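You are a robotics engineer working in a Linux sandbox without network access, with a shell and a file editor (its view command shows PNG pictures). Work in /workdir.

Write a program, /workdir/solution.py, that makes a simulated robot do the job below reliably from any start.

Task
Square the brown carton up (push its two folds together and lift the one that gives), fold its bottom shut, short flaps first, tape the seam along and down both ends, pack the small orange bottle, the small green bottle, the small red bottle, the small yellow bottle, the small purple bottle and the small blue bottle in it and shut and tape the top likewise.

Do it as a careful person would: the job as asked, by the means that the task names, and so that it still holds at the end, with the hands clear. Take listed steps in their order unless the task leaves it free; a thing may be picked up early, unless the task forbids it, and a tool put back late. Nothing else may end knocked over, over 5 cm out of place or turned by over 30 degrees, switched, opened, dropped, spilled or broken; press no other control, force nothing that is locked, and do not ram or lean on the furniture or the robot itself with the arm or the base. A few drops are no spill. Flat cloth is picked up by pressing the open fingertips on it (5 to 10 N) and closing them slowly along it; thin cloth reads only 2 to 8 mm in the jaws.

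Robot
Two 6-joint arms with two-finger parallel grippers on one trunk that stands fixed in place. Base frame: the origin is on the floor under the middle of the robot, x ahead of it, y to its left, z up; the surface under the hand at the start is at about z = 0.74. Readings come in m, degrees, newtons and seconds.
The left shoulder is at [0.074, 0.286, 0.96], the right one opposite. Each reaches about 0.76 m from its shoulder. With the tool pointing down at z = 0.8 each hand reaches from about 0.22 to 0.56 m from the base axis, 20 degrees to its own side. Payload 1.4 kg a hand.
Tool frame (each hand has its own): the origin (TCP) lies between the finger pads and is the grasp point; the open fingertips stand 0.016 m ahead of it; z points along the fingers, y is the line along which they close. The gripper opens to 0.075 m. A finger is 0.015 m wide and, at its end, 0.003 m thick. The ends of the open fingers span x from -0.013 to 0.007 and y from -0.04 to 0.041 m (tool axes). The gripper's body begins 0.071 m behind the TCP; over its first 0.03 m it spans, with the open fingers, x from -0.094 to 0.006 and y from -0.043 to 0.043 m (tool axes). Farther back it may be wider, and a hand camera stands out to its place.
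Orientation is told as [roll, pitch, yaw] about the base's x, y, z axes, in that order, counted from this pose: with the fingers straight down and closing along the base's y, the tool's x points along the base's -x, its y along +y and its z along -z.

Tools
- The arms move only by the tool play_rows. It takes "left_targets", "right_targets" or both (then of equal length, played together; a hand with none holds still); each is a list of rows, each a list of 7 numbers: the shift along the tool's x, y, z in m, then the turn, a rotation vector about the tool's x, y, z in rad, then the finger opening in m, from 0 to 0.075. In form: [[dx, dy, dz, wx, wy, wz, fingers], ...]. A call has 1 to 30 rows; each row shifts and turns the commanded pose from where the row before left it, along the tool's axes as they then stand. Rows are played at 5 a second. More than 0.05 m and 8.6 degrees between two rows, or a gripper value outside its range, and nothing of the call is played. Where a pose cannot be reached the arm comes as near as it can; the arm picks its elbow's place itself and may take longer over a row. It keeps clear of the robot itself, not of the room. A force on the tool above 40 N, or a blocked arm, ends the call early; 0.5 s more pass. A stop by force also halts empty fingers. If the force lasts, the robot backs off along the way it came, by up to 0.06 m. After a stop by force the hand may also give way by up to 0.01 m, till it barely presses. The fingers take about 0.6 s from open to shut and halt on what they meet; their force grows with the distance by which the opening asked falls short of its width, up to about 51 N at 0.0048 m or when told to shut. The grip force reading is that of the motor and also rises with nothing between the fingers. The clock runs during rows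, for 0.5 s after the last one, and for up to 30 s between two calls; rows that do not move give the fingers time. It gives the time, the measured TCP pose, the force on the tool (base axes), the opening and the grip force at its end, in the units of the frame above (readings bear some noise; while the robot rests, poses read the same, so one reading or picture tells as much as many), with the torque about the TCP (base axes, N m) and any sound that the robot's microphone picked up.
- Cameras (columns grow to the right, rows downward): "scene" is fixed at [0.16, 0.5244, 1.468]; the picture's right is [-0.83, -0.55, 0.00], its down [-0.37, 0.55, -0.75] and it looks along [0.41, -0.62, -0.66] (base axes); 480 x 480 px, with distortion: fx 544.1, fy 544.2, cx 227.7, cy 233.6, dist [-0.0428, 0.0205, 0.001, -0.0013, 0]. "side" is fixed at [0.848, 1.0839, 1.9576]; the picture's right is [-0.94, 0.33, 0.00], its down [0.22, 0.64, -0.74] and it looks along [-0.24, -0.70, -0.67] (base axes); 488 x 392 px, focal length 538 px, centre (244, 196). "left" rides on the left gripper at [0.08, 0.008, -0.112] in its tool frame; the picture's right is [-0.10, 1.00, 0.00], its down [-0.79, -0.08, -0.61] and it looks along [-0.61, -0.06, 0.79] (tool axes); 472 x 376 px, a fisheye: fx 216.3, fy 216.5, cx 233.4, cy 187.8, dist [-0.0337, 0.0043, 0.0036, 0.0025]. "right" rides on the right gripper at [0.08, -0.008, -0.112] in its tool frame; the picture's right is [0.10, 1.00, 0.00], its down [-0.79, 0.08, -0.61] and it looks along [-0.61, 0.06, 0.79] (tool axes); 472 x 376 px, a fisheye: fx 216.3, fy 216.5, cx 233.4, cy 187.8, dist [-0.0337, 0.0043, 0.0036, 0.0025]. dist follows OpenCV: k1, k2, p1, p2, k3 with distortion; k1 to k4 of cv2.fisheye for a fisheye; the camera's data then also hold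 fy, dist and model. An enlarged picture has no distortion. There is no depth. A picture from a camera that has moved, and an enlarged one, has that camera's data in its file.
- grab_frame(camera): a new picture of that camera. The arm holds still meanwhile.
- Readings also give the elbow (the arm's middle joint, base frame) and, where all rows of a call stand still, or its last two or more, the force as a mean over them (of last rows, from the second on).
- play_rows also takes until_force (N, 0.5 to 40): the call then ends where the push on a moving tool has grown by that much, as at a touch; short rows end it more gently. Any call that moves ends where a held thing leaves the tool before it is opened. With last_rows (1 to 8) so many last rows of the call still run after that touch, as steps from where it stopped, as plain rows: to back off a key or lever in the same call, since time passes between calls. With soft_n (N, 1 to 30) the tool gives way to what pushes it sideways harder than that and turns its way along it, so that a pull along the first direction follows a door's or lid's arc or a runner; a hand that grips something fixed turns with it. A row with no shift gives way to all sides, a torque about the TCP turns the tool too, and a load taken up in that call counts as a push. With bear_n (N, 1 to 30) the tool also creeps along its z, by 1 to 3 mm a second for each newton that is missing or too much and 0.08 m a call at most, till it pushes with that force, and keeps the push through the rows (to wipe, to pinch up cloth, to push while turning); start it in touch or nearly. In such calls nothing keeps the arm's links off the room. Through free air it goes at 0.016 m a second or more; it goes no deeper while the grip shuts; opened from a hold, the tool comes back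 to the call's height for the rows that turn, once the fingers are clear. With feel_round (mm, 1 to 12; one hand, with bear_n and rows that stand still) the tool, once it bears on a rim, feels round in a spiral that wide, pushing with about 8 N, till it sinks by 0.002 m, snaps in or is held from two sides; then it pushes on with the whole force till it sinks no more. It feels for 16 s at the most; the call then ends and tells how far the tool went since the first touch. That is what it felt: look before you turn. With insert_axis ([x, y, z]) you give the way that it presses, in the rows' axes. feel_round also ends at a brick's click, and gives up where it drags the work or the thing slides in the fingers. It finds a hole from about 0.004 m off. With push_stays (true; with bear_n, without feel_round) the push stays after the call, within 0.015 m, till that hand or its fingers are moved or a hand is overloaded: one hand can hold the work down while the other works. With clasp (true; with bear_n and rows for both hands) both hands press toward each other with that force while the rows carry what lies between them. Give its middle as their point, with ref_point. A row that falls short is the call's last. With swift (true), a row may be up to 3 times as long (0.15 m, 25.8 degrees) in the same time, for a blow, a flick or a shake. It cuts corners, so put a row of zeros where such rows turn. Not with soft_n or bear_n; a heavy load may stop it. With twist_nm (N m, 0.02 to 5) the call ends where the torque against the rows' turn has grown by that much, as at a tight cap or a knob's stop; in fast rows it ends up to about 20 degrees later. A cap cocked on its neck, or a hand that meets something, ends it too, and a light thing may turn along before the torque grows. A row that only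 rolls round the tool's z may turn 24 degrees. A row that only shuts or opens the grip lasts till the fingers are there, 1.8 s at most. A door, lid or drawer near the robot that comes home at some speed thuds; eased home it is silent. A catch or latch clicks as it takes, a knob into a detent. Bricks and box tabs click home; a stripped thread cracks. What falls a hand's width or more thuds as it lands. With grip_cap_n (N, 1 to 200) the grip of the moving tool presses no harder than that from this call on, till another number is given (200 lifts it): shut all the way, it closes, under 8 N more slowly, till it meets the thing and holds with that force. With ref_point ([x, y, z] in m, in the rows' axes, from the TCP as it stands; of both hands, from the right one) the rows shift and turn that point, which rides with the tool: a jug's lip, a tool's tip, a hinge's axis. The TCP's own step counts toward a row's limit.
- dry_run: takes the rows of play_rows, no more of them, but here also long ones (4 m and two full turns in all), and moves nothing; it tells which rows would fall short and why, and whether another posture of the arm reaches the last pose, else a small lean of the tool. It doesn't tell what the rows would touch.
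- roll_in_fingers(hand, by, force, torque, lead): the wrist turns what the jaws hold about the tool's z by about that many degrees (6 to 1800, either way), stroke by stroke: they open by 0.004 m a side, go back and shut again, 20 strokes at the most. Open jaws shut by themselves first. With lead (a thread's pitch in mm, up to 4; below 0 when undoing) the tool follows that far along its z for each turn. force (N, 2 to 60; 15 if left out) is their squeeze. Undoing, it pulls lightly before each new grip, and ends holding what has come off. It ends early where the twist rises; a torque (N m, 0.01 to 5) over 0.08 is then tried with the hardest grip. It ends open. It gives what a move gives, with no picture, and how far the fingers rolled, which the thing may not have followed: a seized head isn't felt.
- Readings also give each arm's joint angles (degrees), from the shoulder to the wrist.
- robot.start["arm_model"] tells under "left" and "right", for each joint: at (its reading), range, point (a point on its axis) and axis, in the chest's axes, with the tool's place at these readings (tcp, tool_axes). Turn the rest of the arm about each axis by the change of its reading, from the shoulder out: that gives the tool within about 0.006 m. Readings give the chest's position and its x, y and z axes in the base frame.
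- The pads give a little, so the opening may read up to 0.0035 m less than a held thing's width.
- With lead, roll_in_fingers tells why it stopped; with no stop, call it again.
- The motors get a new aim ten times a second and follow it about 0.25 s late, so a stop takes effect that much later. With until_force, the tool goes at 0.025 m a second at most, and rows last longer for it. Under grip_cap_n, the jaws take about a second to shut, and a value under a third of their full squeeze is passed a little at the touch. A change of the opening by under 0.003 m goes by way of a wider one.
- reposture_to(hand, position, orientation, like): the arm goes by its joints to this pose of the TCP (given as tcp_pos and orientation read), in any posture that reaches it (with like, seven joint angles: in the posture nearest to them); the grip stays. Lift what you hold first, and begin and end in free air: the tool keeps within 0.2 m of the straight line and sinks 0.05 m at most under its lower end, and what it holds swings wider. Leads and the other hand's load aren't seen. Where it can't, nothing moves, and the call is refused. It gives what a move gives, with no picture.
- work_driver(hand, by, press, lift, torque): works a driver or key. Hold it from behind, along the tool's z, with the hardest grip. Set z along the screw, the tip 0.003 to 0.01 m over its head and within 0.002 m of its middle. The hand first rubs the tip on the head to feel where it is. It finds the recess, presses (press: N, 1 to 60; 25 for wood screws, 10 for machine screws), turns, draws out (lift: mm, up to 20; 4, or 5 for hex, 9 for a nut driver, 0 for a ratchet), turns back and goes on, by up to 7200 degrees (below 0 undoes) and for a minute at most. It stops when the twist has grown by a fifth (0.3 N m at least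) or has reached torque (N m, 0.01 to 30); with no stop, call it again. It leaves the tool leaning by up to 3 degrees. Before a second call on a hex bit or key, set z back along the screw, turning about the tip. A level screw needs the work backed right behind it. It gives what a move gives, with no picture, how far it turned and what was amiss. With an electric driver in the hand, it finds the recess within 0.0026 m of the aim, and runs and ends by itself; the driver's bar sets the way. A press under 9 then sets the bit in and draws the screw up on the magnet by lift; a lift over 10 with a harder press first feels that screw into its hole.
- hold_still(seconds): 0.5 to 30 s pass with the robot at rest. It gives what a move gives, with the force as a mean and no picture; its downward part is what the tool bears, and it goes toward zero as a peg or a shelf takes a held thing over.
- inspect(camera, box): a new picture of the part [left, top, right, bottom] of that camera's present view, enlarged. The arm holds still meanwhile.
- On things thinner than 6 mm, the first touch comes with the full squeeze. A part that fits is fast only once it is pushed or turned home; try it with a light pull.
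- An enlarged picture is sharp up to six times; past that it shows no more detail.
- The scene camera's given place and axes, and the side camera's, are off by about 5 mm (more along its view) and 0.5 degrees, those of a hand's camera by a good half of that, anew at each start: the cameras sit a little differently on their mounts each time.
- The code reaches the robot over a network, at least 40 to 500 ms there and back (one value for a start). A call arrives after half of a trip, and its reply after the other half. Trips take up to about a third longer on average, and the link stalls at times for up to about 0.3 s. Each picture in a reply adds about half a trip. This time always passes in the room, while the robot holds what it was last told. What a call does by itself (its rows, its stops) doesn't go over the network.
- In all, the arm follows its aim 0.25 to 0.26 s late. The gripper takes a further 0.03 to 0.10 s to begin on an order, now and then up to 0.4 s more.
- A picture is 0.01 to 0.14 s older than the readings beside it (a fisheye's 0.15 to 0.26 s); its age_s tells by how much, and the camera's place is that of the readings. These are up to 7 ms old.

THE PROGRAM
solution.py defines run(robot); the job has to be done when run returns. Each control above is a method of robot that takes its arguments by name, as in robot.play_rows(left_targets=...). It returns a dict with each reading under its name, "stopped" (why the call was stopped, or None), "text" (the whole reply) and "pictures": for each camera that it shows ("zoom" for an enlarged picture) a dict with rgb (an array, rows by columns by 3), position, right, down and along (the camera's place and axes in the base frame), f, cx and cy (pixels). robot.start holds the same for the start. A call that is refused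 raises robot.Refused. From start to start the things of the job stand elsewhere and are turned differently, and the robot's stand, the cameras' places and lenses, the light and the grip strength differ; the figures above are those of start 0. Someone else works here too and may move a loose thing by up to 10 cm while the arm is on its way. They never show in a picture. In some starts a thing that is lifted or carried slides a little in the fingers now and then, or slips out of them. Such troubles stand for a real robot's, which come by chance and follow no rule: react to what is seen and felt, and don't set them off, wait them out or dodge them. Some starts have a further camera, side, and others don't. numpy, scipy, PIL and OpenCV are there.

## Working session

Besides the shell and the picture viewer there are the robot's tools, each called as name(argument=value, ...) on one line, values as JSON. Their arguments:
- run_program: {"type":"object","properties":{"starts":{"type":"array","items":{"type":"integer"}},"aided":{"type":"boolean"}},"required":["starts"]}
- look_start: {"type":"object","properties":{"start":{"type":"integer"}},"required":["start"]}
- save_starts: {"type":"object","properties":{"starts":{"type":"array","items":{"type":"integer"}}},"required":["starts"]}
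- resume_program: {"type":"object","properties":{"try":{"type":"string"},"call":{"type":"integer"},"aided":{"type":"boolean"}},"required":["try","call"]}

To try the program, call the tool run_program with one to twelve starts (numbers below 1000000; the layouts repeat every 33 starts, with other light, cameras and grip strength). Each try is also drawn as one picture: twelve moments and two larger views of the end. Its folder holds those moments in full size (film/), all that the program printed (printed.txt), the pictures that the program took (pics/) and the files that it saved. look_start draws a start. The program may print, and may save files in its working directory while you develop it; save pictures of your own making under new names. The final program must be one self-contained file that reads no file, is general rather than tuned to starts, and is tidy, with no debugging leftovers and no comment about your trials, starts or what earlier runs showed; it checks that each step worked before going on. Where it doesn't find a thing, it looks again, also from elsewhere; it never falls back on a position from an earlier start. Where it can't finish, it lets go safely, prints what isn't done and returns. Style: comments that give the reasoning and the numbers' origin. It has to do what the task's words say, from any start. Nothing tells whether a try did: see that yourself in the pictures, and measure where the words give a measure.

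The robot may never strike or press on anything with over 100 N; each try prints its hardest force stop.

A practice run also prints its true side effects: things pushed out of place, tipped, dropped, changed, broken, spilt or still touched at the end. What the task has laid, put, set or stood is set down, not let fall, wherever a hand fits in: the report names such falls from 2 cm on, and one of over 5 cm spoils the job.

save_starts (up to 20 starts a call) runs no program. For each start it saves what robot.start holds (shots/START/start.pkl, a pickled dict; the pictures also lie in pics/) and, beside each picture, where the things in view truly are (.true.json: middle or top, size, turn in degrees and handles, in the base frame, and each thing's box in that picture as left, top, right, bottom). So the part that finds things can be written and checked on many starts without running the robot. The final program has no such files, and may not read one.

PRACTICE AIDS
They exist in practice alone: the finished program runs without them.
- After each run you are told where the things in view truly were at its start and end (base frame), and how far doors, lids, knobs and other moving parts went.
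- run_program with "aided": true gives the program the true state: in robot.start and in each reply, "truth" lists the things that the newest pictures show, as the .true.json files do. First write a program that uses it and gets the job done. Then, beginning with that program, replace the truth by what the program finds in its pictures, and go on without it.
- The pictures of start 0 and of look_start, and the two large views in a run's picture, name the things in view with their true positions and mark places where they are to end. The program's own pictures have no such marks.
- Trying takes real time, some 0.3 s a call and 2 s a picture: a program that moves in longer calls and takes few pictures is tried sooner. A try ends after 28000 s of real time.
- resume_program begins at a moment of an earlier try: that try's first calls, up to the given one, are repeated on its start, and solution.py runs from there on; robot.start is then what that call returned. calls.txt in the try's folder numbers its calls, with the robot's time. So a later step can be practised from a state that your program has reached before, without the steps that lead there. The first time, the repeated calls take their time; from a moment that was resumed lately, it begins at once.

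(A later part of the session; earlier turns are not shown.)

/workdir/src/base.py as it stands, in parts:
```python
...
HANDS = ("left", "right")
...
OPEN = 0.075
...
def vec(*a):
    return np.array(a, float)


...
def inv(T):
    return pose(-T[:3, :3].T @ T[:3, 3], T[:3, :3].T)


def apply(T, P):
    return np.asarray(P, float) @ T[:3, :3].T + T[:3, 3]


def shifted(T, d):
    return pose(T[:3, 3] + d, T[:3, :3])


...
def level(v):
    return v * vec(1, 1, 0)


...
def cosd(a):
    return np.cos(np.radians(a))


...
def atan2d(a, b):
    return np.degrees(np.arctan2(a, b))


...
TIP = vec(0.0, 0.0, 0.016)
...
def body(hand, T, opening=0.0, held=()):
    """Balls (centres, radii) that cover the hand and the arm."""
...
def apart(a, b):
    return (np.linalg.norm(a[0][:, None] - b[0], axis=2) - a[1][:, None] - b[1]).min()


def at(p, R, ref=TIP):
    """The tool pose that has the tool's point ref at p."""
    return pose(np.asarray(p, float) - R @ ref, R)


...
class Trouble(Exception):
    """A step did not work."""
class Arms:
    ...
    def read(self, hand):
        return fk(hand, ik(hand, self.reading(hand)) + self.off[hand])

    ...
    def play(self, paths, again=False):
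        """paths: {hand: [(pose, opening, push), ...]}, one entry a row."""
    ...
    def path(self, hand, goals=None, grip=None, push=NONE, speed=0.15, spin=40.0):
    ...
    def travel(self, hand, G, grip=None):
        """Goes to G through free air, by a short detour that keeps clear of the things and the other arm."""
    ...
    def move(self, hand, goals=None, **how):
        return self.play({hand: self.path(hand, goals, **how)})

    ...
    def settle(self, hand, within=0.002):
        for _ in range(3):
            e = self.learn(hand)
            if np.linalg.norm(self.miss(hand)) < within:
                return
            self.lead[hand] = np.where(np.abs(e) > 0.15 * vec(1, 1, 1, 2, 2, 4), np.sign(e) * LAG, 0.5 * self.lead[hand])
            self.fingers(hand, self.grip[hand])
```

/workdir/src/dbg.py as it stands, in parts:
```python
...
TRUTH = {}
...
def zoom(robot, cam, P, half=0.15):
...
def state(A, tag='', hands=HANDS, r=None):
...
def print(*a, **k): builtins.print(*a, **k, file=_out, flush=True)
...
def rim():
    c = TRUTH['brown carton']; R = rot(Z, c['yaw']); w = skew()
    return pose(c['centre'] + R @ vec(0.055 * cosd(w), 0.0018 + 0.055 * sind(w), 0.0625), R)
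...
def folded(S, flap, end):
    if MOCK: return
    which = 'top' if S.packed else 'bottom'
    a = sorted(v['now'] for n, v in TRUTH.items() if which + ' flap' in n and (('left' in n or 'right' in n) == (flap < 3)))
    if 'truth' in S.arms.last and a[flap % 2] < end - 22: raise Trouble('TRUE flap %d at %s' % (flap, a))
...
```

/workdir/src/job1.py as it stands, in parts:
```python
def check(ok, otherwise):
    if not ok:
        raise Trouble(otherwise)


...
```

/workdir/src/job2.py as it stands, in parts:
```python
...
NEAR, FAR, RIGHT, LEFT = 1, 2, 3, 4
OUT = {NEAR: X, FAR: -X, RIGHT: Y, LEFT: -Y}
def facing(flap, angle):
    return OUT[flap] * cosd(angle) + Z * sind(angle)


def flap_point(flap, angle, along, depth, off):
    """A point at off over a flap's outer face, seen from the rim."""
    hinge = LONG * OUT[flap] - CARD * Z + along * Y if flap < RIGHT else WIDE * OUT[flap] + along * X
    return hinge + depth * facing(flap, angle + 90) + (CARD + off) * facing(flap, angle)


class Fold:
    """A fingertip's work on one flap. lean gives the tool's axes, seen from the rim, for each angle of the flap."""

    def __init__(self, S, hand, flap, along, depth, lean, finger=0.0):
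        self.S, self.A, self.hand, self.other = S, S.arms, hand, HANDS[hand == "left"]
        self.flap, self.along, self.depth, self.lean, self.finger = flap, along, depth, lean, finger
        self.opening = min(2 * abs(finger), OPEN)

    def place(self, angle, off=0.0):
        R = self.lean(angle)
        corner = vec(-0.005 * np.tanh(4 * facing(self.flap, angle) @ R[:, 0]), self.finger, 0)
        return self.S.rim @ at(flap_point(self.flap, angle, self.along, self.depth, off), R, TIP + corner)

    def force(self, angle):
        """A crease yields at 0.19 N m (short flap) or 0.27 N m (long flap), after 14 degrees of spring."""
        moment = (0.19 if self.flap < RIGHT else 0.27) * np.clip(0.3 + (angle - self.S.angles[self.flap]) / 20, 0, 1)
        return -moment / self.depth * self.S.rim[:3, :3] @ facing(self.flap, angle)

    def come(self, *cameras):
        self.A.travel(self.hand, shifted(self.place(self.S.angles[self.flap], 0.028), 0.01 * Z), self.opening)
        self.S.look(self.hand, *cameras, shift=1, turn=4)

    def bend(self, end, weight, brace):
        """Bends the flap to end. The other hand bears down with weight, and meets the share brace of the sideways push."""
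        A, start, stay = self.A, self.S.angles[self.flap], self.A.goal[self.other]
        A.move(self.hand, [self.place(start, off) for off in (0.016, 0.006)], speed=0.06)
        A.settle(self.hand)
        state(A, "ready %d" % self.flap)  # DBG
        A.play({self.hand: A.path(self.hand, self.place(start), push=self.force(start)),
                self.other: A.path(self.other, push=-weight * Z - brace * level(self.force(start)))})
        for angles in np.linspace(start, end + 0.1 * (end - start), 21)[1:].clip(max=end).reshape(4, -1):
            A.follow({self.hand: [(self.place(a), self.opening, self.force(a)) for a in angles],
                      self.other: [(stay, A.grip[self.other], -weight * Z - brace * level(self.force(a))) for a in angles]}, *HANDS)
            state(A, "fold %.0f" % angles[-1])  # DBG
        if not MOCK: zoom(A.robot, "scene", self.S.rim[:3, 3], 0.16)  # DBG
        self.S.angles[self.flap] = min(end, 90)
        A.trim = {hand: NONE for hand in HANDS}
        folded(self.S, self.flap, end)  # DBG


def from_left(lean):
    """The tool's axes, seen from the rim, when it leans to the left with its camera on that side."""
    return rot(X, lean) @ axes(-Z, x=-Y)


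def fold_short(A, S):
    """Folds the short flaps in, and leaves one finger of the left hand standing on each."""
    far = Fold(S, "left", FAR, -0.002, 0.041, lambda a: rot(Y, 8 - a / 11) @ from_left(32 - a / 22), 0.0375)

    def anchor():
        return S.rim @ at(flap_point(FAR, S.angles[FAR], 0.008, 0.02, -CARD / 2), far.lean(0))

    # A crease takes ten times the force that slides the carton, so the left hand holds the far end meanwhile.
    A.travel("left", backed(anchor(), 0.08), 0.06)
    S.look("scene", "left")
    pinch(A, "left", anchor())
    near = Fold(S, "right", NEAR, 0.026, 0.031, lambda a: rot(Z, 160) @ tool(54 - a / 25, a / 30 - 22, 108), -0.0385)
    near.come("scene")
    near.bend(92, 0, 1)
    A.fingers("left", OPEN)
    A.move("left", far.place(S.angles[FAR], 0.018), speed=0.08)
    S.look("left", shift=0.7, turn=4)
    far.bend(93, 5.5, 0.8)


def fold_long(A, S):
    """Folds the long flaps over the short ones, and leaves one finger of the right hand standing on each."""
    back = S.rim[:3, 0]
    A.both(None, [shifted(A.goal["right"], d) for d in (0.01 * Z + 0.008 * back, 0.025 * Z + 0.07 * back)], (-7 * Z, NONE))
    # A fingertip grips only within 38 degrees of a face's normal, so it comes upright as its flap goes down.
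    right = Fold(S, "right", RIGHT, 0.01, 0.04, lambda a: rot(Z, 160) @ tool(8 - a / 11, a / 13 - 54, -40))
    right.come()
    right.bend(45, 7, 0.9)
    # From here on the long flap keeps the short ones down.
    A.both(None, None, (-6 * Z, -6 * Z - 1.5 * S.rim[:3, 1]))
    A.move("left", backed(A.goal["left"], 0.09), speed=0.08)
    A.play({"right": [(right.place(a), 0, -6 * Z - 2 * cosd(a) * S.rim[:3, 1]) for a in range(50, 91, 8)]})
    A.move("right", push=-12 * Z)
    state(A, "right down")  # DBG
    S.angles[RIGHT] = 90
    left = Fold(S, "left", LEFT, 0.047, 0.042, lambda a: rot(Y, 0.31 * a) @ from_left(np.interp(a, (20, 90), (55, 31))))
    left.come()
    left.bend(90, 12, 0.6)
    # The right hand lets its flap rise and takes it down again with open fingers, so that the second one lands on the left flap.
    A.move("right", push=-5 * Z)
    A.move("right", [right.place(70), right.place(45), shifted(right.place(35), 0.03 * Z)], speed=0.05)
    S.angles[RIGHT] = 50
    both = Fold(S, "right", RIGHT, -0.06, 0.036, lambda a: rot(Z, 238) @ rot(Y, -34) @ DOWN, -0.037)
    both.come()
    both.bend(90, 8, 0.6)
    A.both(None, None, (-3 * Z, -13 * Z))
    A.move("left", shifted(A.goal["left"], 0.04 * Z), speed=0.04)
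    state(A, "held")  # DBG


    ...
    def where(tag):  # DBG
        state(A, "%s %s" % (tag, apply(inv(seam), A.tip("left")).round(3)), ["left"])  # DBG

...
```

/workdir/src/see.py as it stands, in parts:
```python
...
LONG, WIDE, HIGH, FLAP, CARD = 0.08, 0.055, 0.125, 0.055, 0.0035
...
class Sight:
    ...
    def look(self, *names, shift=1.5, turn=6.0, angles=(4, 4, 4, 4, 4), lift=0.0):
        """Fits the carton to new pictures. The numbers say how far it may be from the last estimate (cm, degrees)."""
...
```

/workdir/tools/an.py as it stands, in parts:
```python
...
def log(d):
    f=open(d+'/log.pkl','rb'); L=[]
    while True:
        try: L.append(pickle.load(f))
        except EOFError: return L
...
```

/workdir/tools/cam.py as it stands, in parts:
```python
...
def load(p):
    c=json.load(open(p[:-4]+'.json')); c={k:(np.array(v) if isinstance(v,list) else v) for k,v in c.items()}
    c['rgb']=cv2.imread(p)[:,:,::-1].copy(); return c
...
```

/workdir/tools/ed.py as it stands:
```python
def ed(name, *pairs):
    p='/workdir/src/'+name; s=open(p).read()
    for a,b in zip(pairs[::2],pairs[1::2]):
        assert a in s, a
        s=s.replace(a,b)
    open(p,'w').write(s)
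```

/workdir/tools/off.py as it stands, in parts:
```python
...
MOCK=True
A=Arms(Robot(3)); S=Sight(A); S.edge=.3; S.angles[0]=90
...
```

View /workdir/v/a.png

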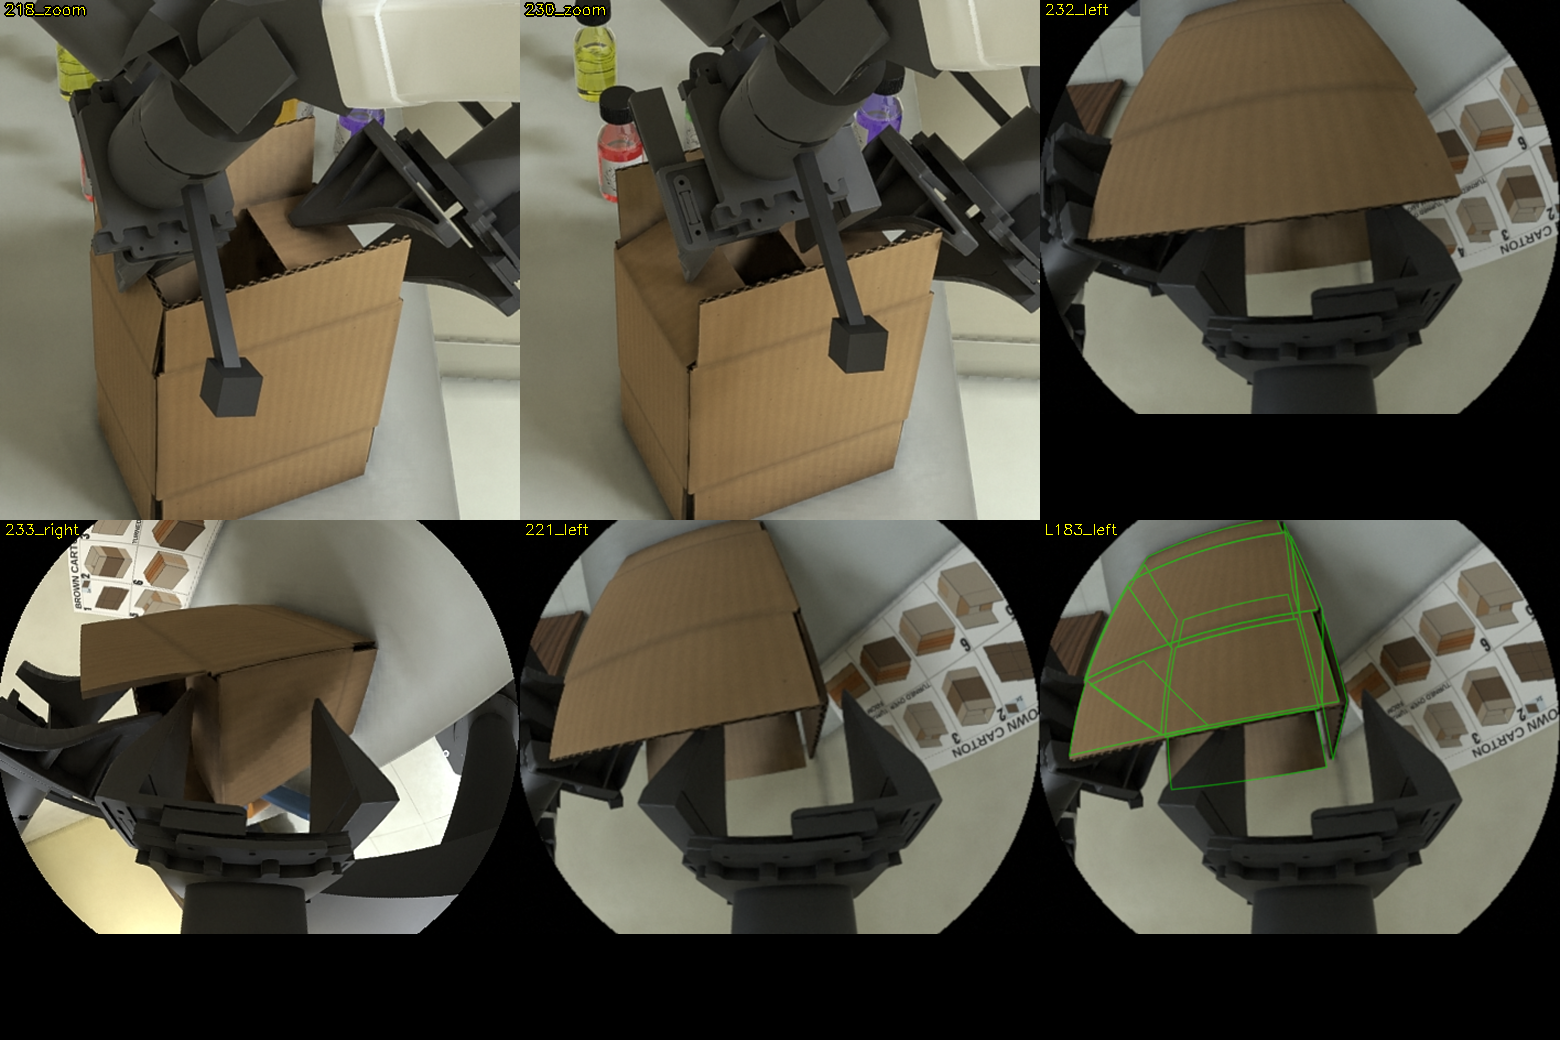

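```bash
cd /workdir/tools; cat off.py an.py dev mm mk; sed -n 1,200p mock.py; cat vis.py | head -60
```

```text
"""offline: the program's names with a stand-in robot"""
import os,sys,pickle
sys.path.insert(0,'/workdir/tools')
from mock import Robot
os.chdir('/tmp'); exec(compile(open('/workdir/solution.py').read(),'solution.py','exec'))
MOCK=True
A=Arms(Robot(3)); S=Sight(A); S.edge=.3; S.angles[0]=90
def place(edge,z): S.edge=edge; S.rim=shifted(work_place(S),z*Z)
def cmd(h,T,f): A.goal[h]=T; A.lead[h]=np.zeros(6); A.twist=0; return A.command(h,T,f)
import sys,pickle,glob,json,os
sys.path.insert(0,'/workdir/src'); sys.path.insert(0,'/workdir/tools')
from base import *
from cam import load
np.set_printoptions(precision=3,suppress=True,linewidth=200)
def log(d):
    f=open(d+'/log.pkl','rb'); L=[]
    while True:
        try: L.append(pickle.load(f))
        except EOFError: return L
def rd(r,h): return pose(r[h+'_tcp_pos'],Rotation.from_euler('xyz',r[h+'_orientation'],degrees=True).as_matrix()@DOWN)
def jq(r,h): return np.delete(r[h+'_joint angles'],2)
def scatter(sets,out,cols=3,w=480,h=300):
    ims=[]
    for title,series in sets:
        im=np.full((h,w,3),255,np.uint8); xs=np.concatenate([s[0] for s in series]); ys=np.concatenate([s[1] for s in series])
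        x0,x1,y0,y1=xs.min(),xs.max(),ys.min(),ys.max()
        f=lambda x,y:(int(10+(x-x0)/(x1-x0+1e-12)*(w-20)),int(h-10-(y-y0)/(y1-y0+1e-12)*(h-35)))
        cv2.line(im,f(x0,0),f(x1,0),(200,200,200)); cv2.line(im,f(0,y0),f(0,y1),(200,200,200))
        for s,c in zip(series,[(0,0,255),(255,0,0),(0,150,0),(0,0,0),(0,150,255),(200,0,200)]*9):
            for x,y in zip(*s): cv2.circle(im,f(x,y),2,c,-1)
        cv2.putText(im,'%s x[%.3g,%.3g] y[%.3g,%.3g]'%(title,x0,x1,y0,y1),(5,15),0,0.5,(0,0,0),1); cv2.rectangle(im,(0,0),(w-1,h-1),0); ims.append(im)
    while len(ims)%cols: ims.append(ims[0]*0)
    cv2.imwrite(out,np.vstack([np.hstack(ims[i:i+cols]) for i in range(0,len(ims),cols)]))
def things(n):
    T={}
    for f in glob.glob('/workdir/shots/%d/pics/*.true.json'%n):
        for t in json.load(open(f))['things']: T[t['name']]=t
    return T
#!/bin/bash
# dev [STOP]: build the practice program
cd /workdir; sed -i "s/^STOP = .*/STOP = ${1:-99}/" src/devrun.py; tools/mk base.py see.py dbg.py job1.py job2.py devrun.py
#!/bin/bash
# mm a b : two mocks side by side (SKIP=1 jumps over the squaring)
cd /workdir/tools; for n in "$@"; do python3 mock.py $n > /tmp/m$n 2>&1 & done; wait; for n in "$@"; do cat /tmp/m$n; done
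#!/bin/bash
# mk file... : concatenate src files into solution.py
cd /workdir/src; cat "$@" > ../solution.py; python3 -m py_compile ../solution.py
"""kinematic stand-in for smoke tests: mock.py start [start...]"""
import sys,pickle,runpy,json,glob,io,contextlib,time
from an import *
class Robot:
    class Refused(Exception): pass
    def __init__(s,n):
        s.start=pickle.load(open('/workdir/shots/%d/start.pkl'%(n%33),'rb')); s.T={h:rd(s.start,h) for h in HANDS}; s.w={h:.075 for h in HANDS}; s.t=0; s.n=0; s.S=None; s.m={}; s.stage=''
    def reply(s):
        s.n+=1; r=dict(time_s=s.t,stopped=None,text='',pictures=s.start['pictures'])
        for h in HANDS:
            r.update({h+'_tcp_pos':s.T[h][:3,3],h+'_orientation':Rotation.from_matrix(s.T[h][:3,:3]@DOWN).as_euler('xyz',degrees=True),h+'_ft_force':[0,0,0],h+'_moment':[0,0,0],h+'_grip_width':s.w[h],h+'_grip_force':0,h+'_joint angles':np.insert(ik(h,s.T[h]),2,0)})
        return r
    def play_rows(s,**k):
        hs=[h for h in HANDS if h+'_targets' in k]; n=len(k[hs[0]+'_targets']); assert 1<=n<=30; worst=np.ones(3)
        th=[] if s.S is None or s.S.rim is None else s.S.things()[:-12]
        for i in range(n):
            for h in hs:
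                r=np.array(k[h+'_targets'][i]); assert np.linalg.norm(r[:3])<=.05 and np.degrees(np.linalg.norm(r[3:6]))<=8.6 and 0<=r[6]<=.075,r
                s.T[h]=s.T[h]@pose(r[:3],Rotation.from_rotvec(r[3:6]).as_matrix()); s.w[h]=r[6]
            if i%2 and i<n-1: continue
            B=[body(h,s.T[h],s.w[h]) for h in HANDS]; s.m[s.stage]=np.minimum(s.m.get(s.stage,99),[margin(h,s.T[h]) if n<14 else 99 for h in HANDS])
            worst=np.minimum(worst,(apart(*B),min(room(b,FIXED[1:]) for b in B),min(room(B[HANDS.index(h)],th) if not len(s.S.arms.held[h]) and n>1 else 1 for h in hs) if th else 1))
        if (worst<(.008,.015,-.004)).any(): print('   call %d after %s: arms, plate, things'%(s.S.arms.robot.n+1 if s.S else 0,vars(s).get('tag')),(worst*1000).round())
        s.t+=n*.2+.8; return s.reply()
    def __getattr__(s,name):
        def f(**k):
            r=s.reply(); r['pictures']=dict(r['pictures'],zoom=r['pictures']['scene']); return r
        return f
if __name__=='__main__':
    for n in map(int,sys.argv[1:]):
        g={}; exec(compile(open('/workdir/solution.py').read(),'solution.py','exec'),g); g['STARTNO']=n; g['VAR']=n//33%4; g['state']=lambda A,tag='',*a,**k:setattr(r,'tag',tag); g['MOCK']=True; Ar=g['Arms']; Ar.read=(lambda f: lambda s,h: s.goal[h] if h in s.goal else f(s,h))(Ar.read)
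        os.chdir('/tmp'); r=Robot(n); T=things(n); t0=time.time()
        g['check']=g['report']=g['spotted']=lambda *a:None
        def spot(S,name):
            r.S=S
            if not S.bottles and not S.packed: S.bottles={c:vec(*T['small %s bottle'%c]['centre'][:2],.8395) if 'small %s bottle'%c in T else vec(.45,-.45,.8395) for c in g['HUES']}
            return dict(S.bottles)
        def gun(cam):
            if r.S is not None: return r.S.gun
            t=T.get('blue tape gun',dict(centre=[0.537,0.359,0.769],yaw=13)); return pose(t['centre'],rot(Z,t['yaw']))
        g['overlook']=(lambda f: lambda A,S,h,y:(f(A,S,h,y),setattr(S,'gun',S.gun if S.gun is not None else gun(0))))(g['overlook']); g['spot_bottles']=spot; g['gun_in']=gun; g['mark']=lambda A,name:(setattr(r,'tag',name),setattr(r,'stage',name))
        pr=g['print']; g['print']=lambda *a:pr(*a,*([r.stage,r.tag] if a[0].strip() in ('parted','twist','limit','tight travel') else [])) if a[0].strip() not in ('packed','gun','spot') and not (a[0].strip()=='parted' and a[2]<7) else 0
        if os.environ.get('SKIP'):
            def jump(A,S): S.rim,S.angles=shifted(g['work_place'](S),.92*Z),np.r_[90.,np.zeros(8)]; g['rest'](A,*HANDS)
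            g['STEPS'][2:5]=[jump,lambda A,S:0,lambda A,S:0]
        g['run'](r); print(' '.join('%s(%d %d)'%(k[:5],*v) for k,v in r.m.items())); print('mock',n,'ok %.0f s %d calls, cpu %.0f'%(r.t,r.n,time.time()-t0))
from an import *
exec(open('/workdir/src/see.py').read())
def truemodel(T,stand=True):
    c=T['brown carton']; R=rot(Z,c['yaw']); w=[180-v['now'] if 'back' in n else v['now'] for n,v in T.items() if 'wall' in n][-1]
    f=lambda e:[T.get('brown carton %s %s flap'%(n,e),{'now':0})['now'] for n in ('right','left','back','front')]
    return pose(c['centre']+R@vec(.055*cosd(w),.0018+.055*sind(w),.0625),R),w,f('bottom'),f('top')
def shots(d):
    """(camera, truth after, log entry before) for each picture that the program took"""
    d=glob.glob('/workdir/runs/%03d_*'%d)[0] if isinstance(d,int) else '/workdir/runs/'+d
    L=log(d); P=[p for p in sorted(glob.glob(d+'/pics/*.png'),key=lambda p:int(os.path.basename(p).split('_')[0])) if '/000_' not in p]; out=[]
    for i,l in enumerate(L):
        if l['name'] in ('grab_frame','inspect'):
            T=dict(l['truth']); 
            for t in l['reply'].get('truth',[]): T.pop(t['name'],None); T[t['name']]=t
            c=load(P[len(out)]); c['name']=os.path.basename(P[len(out)])[:-4]; out.append((c,T,([k for k in L[:i] if k['name']=='play_rows'] or [None])[-1]))
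    return out
def draw(im,cam,solids,col,k=1):
    s=np.linspace(-1,1,9); o=np.ones(9)
    for T,h in solids:
        P=np.vstack([np.c_[s,-o,o],np.c_[o,-o,-s],np.c_[-s,-o,-o],np.c_[-o,-o,s]])*h
        cv2.polylines(im,[((project(cam,apply(T,P))*k-.5)*16).astype(np.int32)],True,col,1,cv2.LINE_AA,4)
def big(cam,k=2): return cv2.resize(cam['rgb'][:,:,::-1],None,fx=k,fy=k,interpolation=cv2.INTER_CUBIC)
def sheet(ims,cols,out='/workdir/v/a.png'):
    h=max(i.shape[0] for i in ims); w=max(i.shape[1] for i in ims)
    ims=[np.pad(i,((0,h-i.shape[0]),(0,w-i.shape[1]),(0,0))) for i in ims]
    while len(ims)%cols: ims.append(ims[0]*0)
    cv2.imwrite(out,np.vstack([np.hstack(ims[i:i+cols]) for i in range(0,len(ims),cols)]))
PARTS={'brown carton':(0,0),'brown carton back wall':(.11,0),'brown carton left wall':(-.025,0),'brown carton right wall':(.135,0)}
for e,s in (('bottom',-1),('top',1)):
    for n,u,v in (('front',0,.0903),('back',.11,.0903),('left',-.025,.0868),('right',.135,.0868)): PARTS['brown carton %s %s flap'%(n,e)]=(u,s*v)
def flat(n):
    T=things(n); a=np.array([complex(*PARTS[k]) for k in T if k in PARTS]); b=np.array([complex(*T[k]['centre'][:2]) for k in T if k in PARTS])
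    r=((b-b.mean())*np.conj(a-a.mean())).sum(); r/=abs(r); o=b.mean()-r*a.mean()
    return pose(vec(o.real,o.imag,TABLE),rot(Z,np.degrees(np.angle(r))))
def start(n): return pickle.load(open('/workdir/shots/%d/start.pkl'%n,'rb'))
```

```bash
cd /workdir/tools; cat > re.py <<'E'
E
rm re.py; cat > redo.py <<'E'
"""offline: restore(run,start,n) sets A,S to the state at call n; pics(...) feeds saved pictures"""
exec(open('/workdir/tools/off.py').read()); MOCK=False
import glob
from an import log
from cam import load
class Fake:
    def __init__(s): s.n=0; s.q={}
    def grab_frame(s,camera): return {'pictures':{camera:load(s.q[camera])}}
def restore(run,start,n):
    global L,D,PICS
    D='/workdir/runs/%03d_start%d'%(run,start); L=log(D)
    P=[p for p in sorted(glob.glob(D+'/pics/*.png'),key=lambda p:int(os.path.basename(p).split('_')[0])) if '/000_' not in p]
    G=[l for l in L if l['name'] in ('grab_frame','inspect')]; P=P[len(P)-len(G):]
    PICS={l['n']:p for l,p in zip(G,P)}
    l=[l for l in L if l['n']==n][0]; vars(A).update(l['arms']); vars(S).update(l['sight']); TRUTH.clear(); TRUTH.update(l['truth'])
    A.last=[k for k in L if k['n']<=n and 'left_tcp_pos' in k['reply']][-1]['reply']; A.robot=Fake(); A.robot.n=n
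def pics(*ns):
    A.robot.q={PICS[n].split('_')[-1][:-4]:PICS[n] for n in ns}; return list(A.robot.q)
E
cat > /tmp/a.py <<'E'
exec(open('/workdir/tools/redo.py').read())
restore(48,2,192); print(PICS.keys())
def tips():
    print([ (apply(inv(S.rim),apply(A.read(h),TIP+s*.0375*Y))*1000).round() for h in HANDS for s in (1,-1)], round(1000*apart(*[body(h,A.read(h),.075) for h in HANDS])))
tips(); S.angles[2]=66
S.look(*pics(194,195)); tips()
print([ (apply(inv(S.rim),apply(A.goal[h],TIP+s*.0375*Y))*1000).round() for h in HANDS for s in (1,-1)])
E
python3 /tmp/a.py
```

```text
dict_keys([151, 163, 164, 170, 171, 179, 180, 183, 192, 193, 194, 195])
[array([-46.,   6.,   8.]), array([29.,  7.,  6.]), array([ 97.,  27., -68.]), array([ 49.,  27., -10.])] 25
  look#192 lr q0.83 K(0.397 0.026 0.920; -154) 91 91 69 -7 -1 0 0 0 0 err(-3 -4 -1; 1) [ 0.9  1.  -0.7  0.4  0.7  0.6] [0.7 0.2 0.4 1.4 1.8 1.3]
[array([-55.,   8.,  11.]), array([20.,  7.,  7.]), array([ 92.,  22., -68.]), array([ 44.,  22., -10.])] 26
[array([-48.,   4.,   2.]), array([27.,  2.,  2.]), array([ 87.,  20., -62.]), array([43., 23., -2.])]
```

```bash
cd /workdir/tools; cat ed.py; cat > /tmp/e.py <<'E'
import sys; sys.path.insert(0,'/workdir/tools')
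from ed import ed
f='/workdir/src/job2.py'; s=open(f).read()
a=s.index('class Fold:'); b=s.index('def from_left')
s=s[:a]+'''class Fold:
    """A fingertip's work on one flap. lean gives the tool's axes, seen from the rim, for each angle of the flap."""

    def __init__(self, S, hand, flap, along, depth, lean, finger=0.0):
        self.S, self.A, self.hand, self.other = S, S.arms, hand, HANDS[hand == "left"]
        self.flap, self.aim, self.spot, self.lean, self.finger = flap, vec(along, depth), vec(along, depth), lean, finger
        self.opening, self.rest = min(2 * abs(finger), OPEN), 0.0

    def corner(self, angle):
        return TIP + vec(-0.005 * np.tanh(4 * facing(self.flap, angle) @ self.lean(angle)[:, 0]), self.finger, 0)

    def place(self, angle, off=0.0):
        return self.S.rim @ at(flap_point(self.flap, angle, *self.spot, off), self.lean(angle), self.corner(angle))

    def force(self, angle):
        """A crease yields at 0.19 N m (short flap) or 0.27 N m (long flap), after 14 degrees of spring."""
        moment = (0.19 if self.flap < RIGHT else 0.27) * np.clip(0.3 + (angle - self.rest) / (20 + self.rest / 2), 0, 1)
        return -moment / self.spot[1] * self.S.rim[:3, :3] @ facing(self.flap, angle)

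    def touching(self):
        """Where the fingertip is on the flap, and the flap's angle that follows from it."""
        p = apply(inv(self.S.rim) @ self.A.read(self.hand), self.corner(self.S.angles[self.flap])) - flap_point(self.flap, 0, 0, 0, -CARD)
        depth = np.hypot(p @ OUT[self.flap], p[2])
        return vec(p[1] if self.flap < RIGHT else p[0], depth), atan2d(-p @ OUT[self.flap], p[2]) + np.degrees(CARD / depth)

    def come(self, *cameras):
        self.spot = self.aim
        self.A.travel(self.hand, shifted(self.place(self.S.angles[self.flap], 0.028), 0.01 * Z), self.opening)
        self.S.look(self.hand, *cameras, shift=1, turn=4)

    def bend(self, end, weight, brace):
        """Bends the flap to end. The other hand bears down with weight, and meets the share brace of the sideways push."""
        A, S, stay = self.A, self.S, self.A.goal[self.other]
        angle = self.rest = S.angles[self.flap]
        A.move(self.hand, [self.place(angle, off) for off in (0.016, 0.006)], speed=0.06)
        A.settle(self.hand)
        state(A, "ready %d" % self.flap)  # DBG
        A.play({self.hand: A.path(self.hand, self.place(angle), push=self.force(angle)),
                self.other: A.path(self.other, push=-weight * Z - brace * level(self.force(angle)))})
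        # Under this load the wrists' play lets the flap stay up to 25 degrees behind the readings, so the hand looks after each part of the arc.
        for _ in range(8):
            angles = np.linspace(angle, min(angle + 28, end + 3), 7)[2:]
            A.play({self.hand: [(self.place(a), self.opening, self.force(a)) for a in angles],
                    self.other: [(A.goal[self.other], A.grip[self.other], -weight * Z - brace * level(self.force(a))) for a in angles]})
            S.angles[self.flap] = self.touching()[1]
            S.look(self.hand, shift=0.7, turn=3, angles=np.where(np.arange(5) == self.flap, 8, 2))
            spot, angle = self.touching()
            state(A, "fold %.0f %.0f %s" % (angles[-1], angle, (spot * 1000).round()))  # DBG
            self.spot, S.angles[self.flap] = spot + np.clip(self.aim - spot, -0.003, 0.003), angle
            check(0.018 < spot[1] < FLAP + 0.004, "the fingertip has slid off its place on the flap")
            if angle > end - 4:
                break
        if not MOCK: zoom(A.robot, "scene", self.S.rim[:3, 3], 0.16)  # DBG
        check(angle > end - 10, "the flap does not go down")
        folded(self.S, self.flap, end)  # DBG
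        return abs(spot[1] - self.aim[1])

    def release(self):
        """Follows the flap up till it has sprung back, to a good half of its angle, and lifts off."""
        angle, push = self.S.angles[self.flap], self.A.push[self.hand]
        self.S.angles[self.flap] = 0.55 * angle
        self.A.play({self.hand: [(self.place(angle * (0.5 + s / 2)), self.opening, s * s * push) for s in np.linspace(0.9, 0, 9)]})
        self.A.move(self.hand, shifted(self.place(angle / 2, 0.012), 0.008 * Z), speed=0.06)

    def shut(self, weight, brace):
        """Bends the flap flat with an open hand, whose other finger has to land on the opposite flap."""
        for _ in range(4):
            if self.bend(92, weight, brace) < 0.008:
                return
            self.release()
            self.come()
        raise Trouble("the fingers do not come down on both flaps")


'''+s[b:]
open(f,'w').write(s)
ed(f,'far.bend(93, 5.5, 0.8)','far.shut(5, 0.8)','FAR, -0.002, 0.041','FAR, -0.005, 0.043','A, S, stay = self.A, self.S, self.A.goal[self.other]','A, S = self.A, self.S',
'''    A.move("right", push=-5 * Z)
    A.move("right", [right.place(70), right.place(45), shifted(right.place(35), 0.03 * Z)], speed=0.05)
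    S.angles[RIGHT] = 50
''','''    A.move("right", push=-5 * Z)
    right.release()
''')
E
python3 /tmp/e.py; ./dev 10; SKIP=1 ./mm 2
```

```text
def ed(name, *pairs):
    p='/workdir/src/'+name; s=open(p).read()
    for a,b in zip(pairs[::2],pairs[1::2]):
        assert a in s, a
        s=s.replace(a,b)
    open(p,'w').write(s)
   call 0 after 0survey: arms, plate, things [ 250. -117. 1000.]
   call 0 after 0survey: arms, plate, things [ 545. -117. 1000.]
   call 0 after 0survey: arms, plate, things [ 511.  -93. 1000.]
   parted 126 7 7fold_long fold 93 93 [-60.  36.]
   twist 138 19 8tape lifted
0surv(21 12) 1make(41 31) 2jump(99 99) 5read(27 17) 6fold(36 17) 7fold(25 23) 8tape(18 13) 9turn(9 31)
mock 2 ok 392 s 167 calls, cpu 40Traceback (most recent call last):
  File "/tmp/e.py", line 81, in <module>
    ed(f,'far.bend(93, 5.5, 0.8)','far.shut(5, 0.8)','FAR, -0.002, 0.041','FAR, -0.005, 0.043','A, S, stay = self.A, self.S, self.A.goal[self.other]','A, S = self.A, self.S',
    ~~^^^^^^^^^^^^^^^^^^^^^^^^^^^^^^^^^^^^^^^^^^^^^^^^^^^^^^^^^^^^^^^^^^^^^^^^^^^^^^^^^^^^^^^^^^^^^^^^^^^^^^^^^^^^^^^^^^^^^^^^^^^^^^^^^^^^^^^^^^^^^^^^^^^^^^^^^^^^^^^^^^^^^^^^
    '''    A.move("right", push=-5 * Z)
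    ^^^^^^^^^^^^^^^^^^^^^^^^^^^^^^^^^^^
    ...<3 lines>...
        right.release()
        ^^^^^^^^^^^^^^^
    ''')
    ^^^^
  File "/workdir/tools/ed.py", line 2, in ed
    p='/workdir/src/'+name; s=open(p).read()
                              ~~~~^^^
FileNotFoundError: [Errno 2] No such file or directory: '/workdir/src//workdir/src/job2.py'
```

```bash
cd /workdir/tools; cat > /tmp/e.py <<'E'
import sys; sys.path.insert(0,'/workdir/tools')
from ed import ed
ed('job2.py','far.bend(93, 5.5, 0.8)','far.shut(5, 0.8)','FAR, -0.002, 0.041','FAR, -0.005, 0.043',
'''    A.move("right", push=-5 * Z)
    A.move("right", [right.place(70), right.place(45), shifted(right.place(35), 0.03 * Z)], speed=0.05)
    S.angles[RIGHT] = 50
''','''    A.move("right", push=-5 * Z)
    right.release()
''',
'''    def force(self, angle):
''','''    def force(self, angle, brace):
''',
'''        return -moment / self.spot[1] * self.S.rim[:3, :3] @ facing(self.flap, angle)
''','''        # With no other hand to brace it, the carton slides or tips under a push that is not nearly plumb.
        way = angle if brace else max(angle, 76)
        return -moment / self.spot[1] / cosd(way - angle) * self.S.rim[:3, :3] @ facing(self.flap, way)
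''',
'''    def bend(self, end, weight, brace):
        """Bends the flap to end. The other hand bears down with weight, and meets the share brace of the sideways push."""
        A, S, stay = self.A, self.S, self.A.goal[self.other]
        angle = self.rest = S.angles[self.flap]
        A.move(self.hand, [self.place(angle, off) for off in (0.016, 0.006)], speed=0.06)
        A.settle(self.hand)
        state(A, "ready %d" % self.flap)  # DBG
        A.play({self.hand: A.path(self.hand, self.place(angle), push=self.force(angle)),
                self.other: A.path(self.other, push=-weight * Z - brace * level(self.force(angle)))})
''','''    def land(self, weight, brace):
        A, self.rest = self.A, self.S.angles[self.flap]
        A.move(self.hand, [self.place(self.rest, off) for off in (0.016, 0.006)], speed=0.06)
        A.settle(self.hand)
        state(A, "ready %d" % self.flap)  # DBG
        A.play({self.hand: A.path(self.hand, self.place(self.rest), push=self.force(self.rest, brace)),
                self.other: A.path(self.other, push=-weight * Z - brace * level(self.force(self.rest, brace)))})

    def bend(self, end, weight=0.0, brace=0.0):
        """Bends the flap to end. The other hand bears down with weight, and meets the share brace of the sideways push."""
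        A, S, angle = self.A, self.S, self.S.angles[self.flap]
        if not A.push[self.hand].any():
            self.land(weight, brace)
''',
'self.force(a))','self.force(a, brace))',
'''    A.play({"right": [(right.place(a), 0, -6 * Z - 2 * cosd(a) * S.rim[:3, 1]) for a in range(50, 91, 8)]})
    A.move("right", push=-12 * Z)
    state(A, "right down")  # DBG
    S.angles[RIGHT] = 90
''','''    right.bend(90)
    A.move("right", push=-12 * Z)
    state(A, "right down")  # DBG
''','''    right.bend(45, 7, 0.9)''','''    right.bend(48, 7, 0.9)''',
'''(-6 * Z, -6 * Z - 1.5 * S.rim[:3, 1])''','''(-6 * Z, 0.8 * right.force(48, 0))''')
E
python3 /tmp/e.py; ./dev 10; SKIP=1 ./mm 2
```

```text
   call 0 after 0survey: arms, plate, things [ 250. -117. 1000.]
   call 0 after 0survey: arms, plate, things [ 545. -117. 1000.]
   call 0 after 0survey: arms, plate, things [ 511.  -93. 1000.]
   parted 130 7 7fold_long fold 93 93 [-60.  36.]
   twist 142 19 8tape lifted
0surv(21 12) 1make(41 31) 2jump(99 99) 5read(27 17) 6fold(36 17) 7fold(25 23) 8tape(18 13) 9turn(9 31)
mock 2 ok 394 s 169 calls, cpu 36
```

```bash
cd /workdir; grep -n "^STOP" solution.py; grep -c "def land" solution.py; ls runs | tail -3
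```

```text
1627:STOP = 10
1
046_start2
047_start2
048_start2
```

resume_program(try="044_start2", call=148, aided=true)

```text
start 2: the program ran to its end; ended at 519 s after 95 calls; force stops 0; side effects: order carton back bottom is still touched; order carton front bottom is still touched; picture: runs/049_start2/film.png
truly, at the start (base frame, m): brown carton middle [0.439, 0.024, 0.742], turned -16.0 degrees; small orange bottle middle [0.37, -0.221, 0.793], turned -96.0 degrees; brown carton inside top [0.424, -0.03, 0.798], turned -16.0 degrees; small green bottle middle [0.451, -0.28, 0.793], turned 164.0 degrees; small red bottle middle [0.532, -0.175, 0.793], turned -165.0 degrees; small yellow bottle middle [0.561, -0.367, 0.793], turned 27.0 degrees; small purple bottle middle [0.321, -0.143, 0.793], turned 124.0 degrees; small blue bottle middle [0.359, -0.426, 0.793], turned -112.0 degrees; brown carton left bottom flap middle [0.391, -0.053, 0.748], turned to 0.0 degrees (shut 90.0, open 0.0); brown carton left wall middle [0.415, 0.031, 0.748], turned to 2.0 degrees (shut 90.0, open 0.0); brown carton front bottom flap middle [0.414, -0.063, 0.742], turned to 0.0 degrees (shut 90.0, open 0.0); brown carton left top flap middle [0.44, 0.114, 0.748], turned to 0.0 degrees (shut 90.0, open 0.0); brown carton front top flap middle [0.465, 0.111, 0.742], turned to 0.0 degrees (shut 90.0, open 0.0); brown carton back bottom flap middle [0.52, -0.094, 0.749], turned to 0.0 degrees (shut 90.0, open 0.0); brown carton back wall middle [0.545, -0.007, 0.749], turned to 178.0 degrees (shut 90.0, open 0.0); brown carton back top flap middle [0.57, 0.081, 0.749], turned to 0.0 degrees (shut 90.0, open 0.0)
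truly, at the end (base frame, m): brown carton middle [0.38, 0.065, 0.858], turned -155.0 degrees; small orange bottle middle [0.359, -0.322, 0.793], turned -114.0 degrees; brown carton inside top [0.404, 0.012, 0.913], turned -155.0 degrees; small green bottle middle [0.451, -0.28, 0.793], turned 164.0 degrees; small red bottle middle [0.524, -0.228, 0.793], turned -171.0 degrees; small yellow bottle middle [0.561, -0.367, 0.793], turned 27.0 degrees; small purple bottle middle [0.298, -0.282, 0.793], turned 97.0 degrees; small blue bottle middle [0.359, -0.426, 0.793], turned -112.0 degrees; brown carton back bottom flap middle [0.411, -0.016, 0.918], turned to 90.5 degrees (shut 90.0, open 0.0); brown carton right bottom flap middle [0.353, -0.012, 0.915], turned to 90.0 degrees (shut 90.0, open 0.0); brown carton front bottom flap middle [0.392, 0.039, 0.929], turned to 70.7 degrees (shut 90.0, open 0.0); brown carton left bottom flap middle [0.45, 0.034, 0.915], turned to 90.0 degrees (shut 90.0, open 0.0); brown carton back wall middle [0.423, -0.04, 0.855], turned to 92.7 degrees (shut 90.0, open 0.0); brown carton right wall middle [0.327, -0.022, 0.857], turned to 87.3 degrees (shut 90.0, open 0.0); brown carton left wall middle [0.476, 0.046, 0.857], turned to 87.3 degrees (shut 90.0, open 0.0); brown carton right top flap middle [0.326, -0.02, 0.77], turned to 0.6 degrees (shut 90.0, open 0.0)
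truly, parts that move: brown carton left bottom flap turns from 90 (shut) to 0 (open) degrees: 0 at the start, 0 to 98.4 on the way, 90 at the end; brown carton left wall turns from 90 (shut) to 0 (open) degrees: 2 at the start, 2 to 90.7 on the way, 87.3 at the end; brown carton front bottom flap turns from 90 (shut) to 0 (open) degrees: 0 at the start, -0.4 to 70.8 on the way, 70.7 at the end; brown carton left top flap turns from 90 (shut) to 0 (open) degrees: 0 at the start, -0.1 to 0 on the way, -0.1 at the end; brown carton front top flap turns from 90 (shut) to 0 (open) degrees: 0 at the start, 0 to 2.4 on the way, 2.4 at the end; brown carton back bottom flap turns from 90 (shut) to 0 (open) degrees: 0 at the start, -6.4 to 90.5 on the way, 90.5 at the end; brown carton back wall turns from 90 (shut) to 0 (open) degrees: 178 at the start, 89.3 to 178 on the way, 92.7 at the end; brown carton back top flap turns from 90 (shut) to 0 (open) degrees: 0 at the start, -2.2 to 0.6 on the way, -2.2 at the end
```

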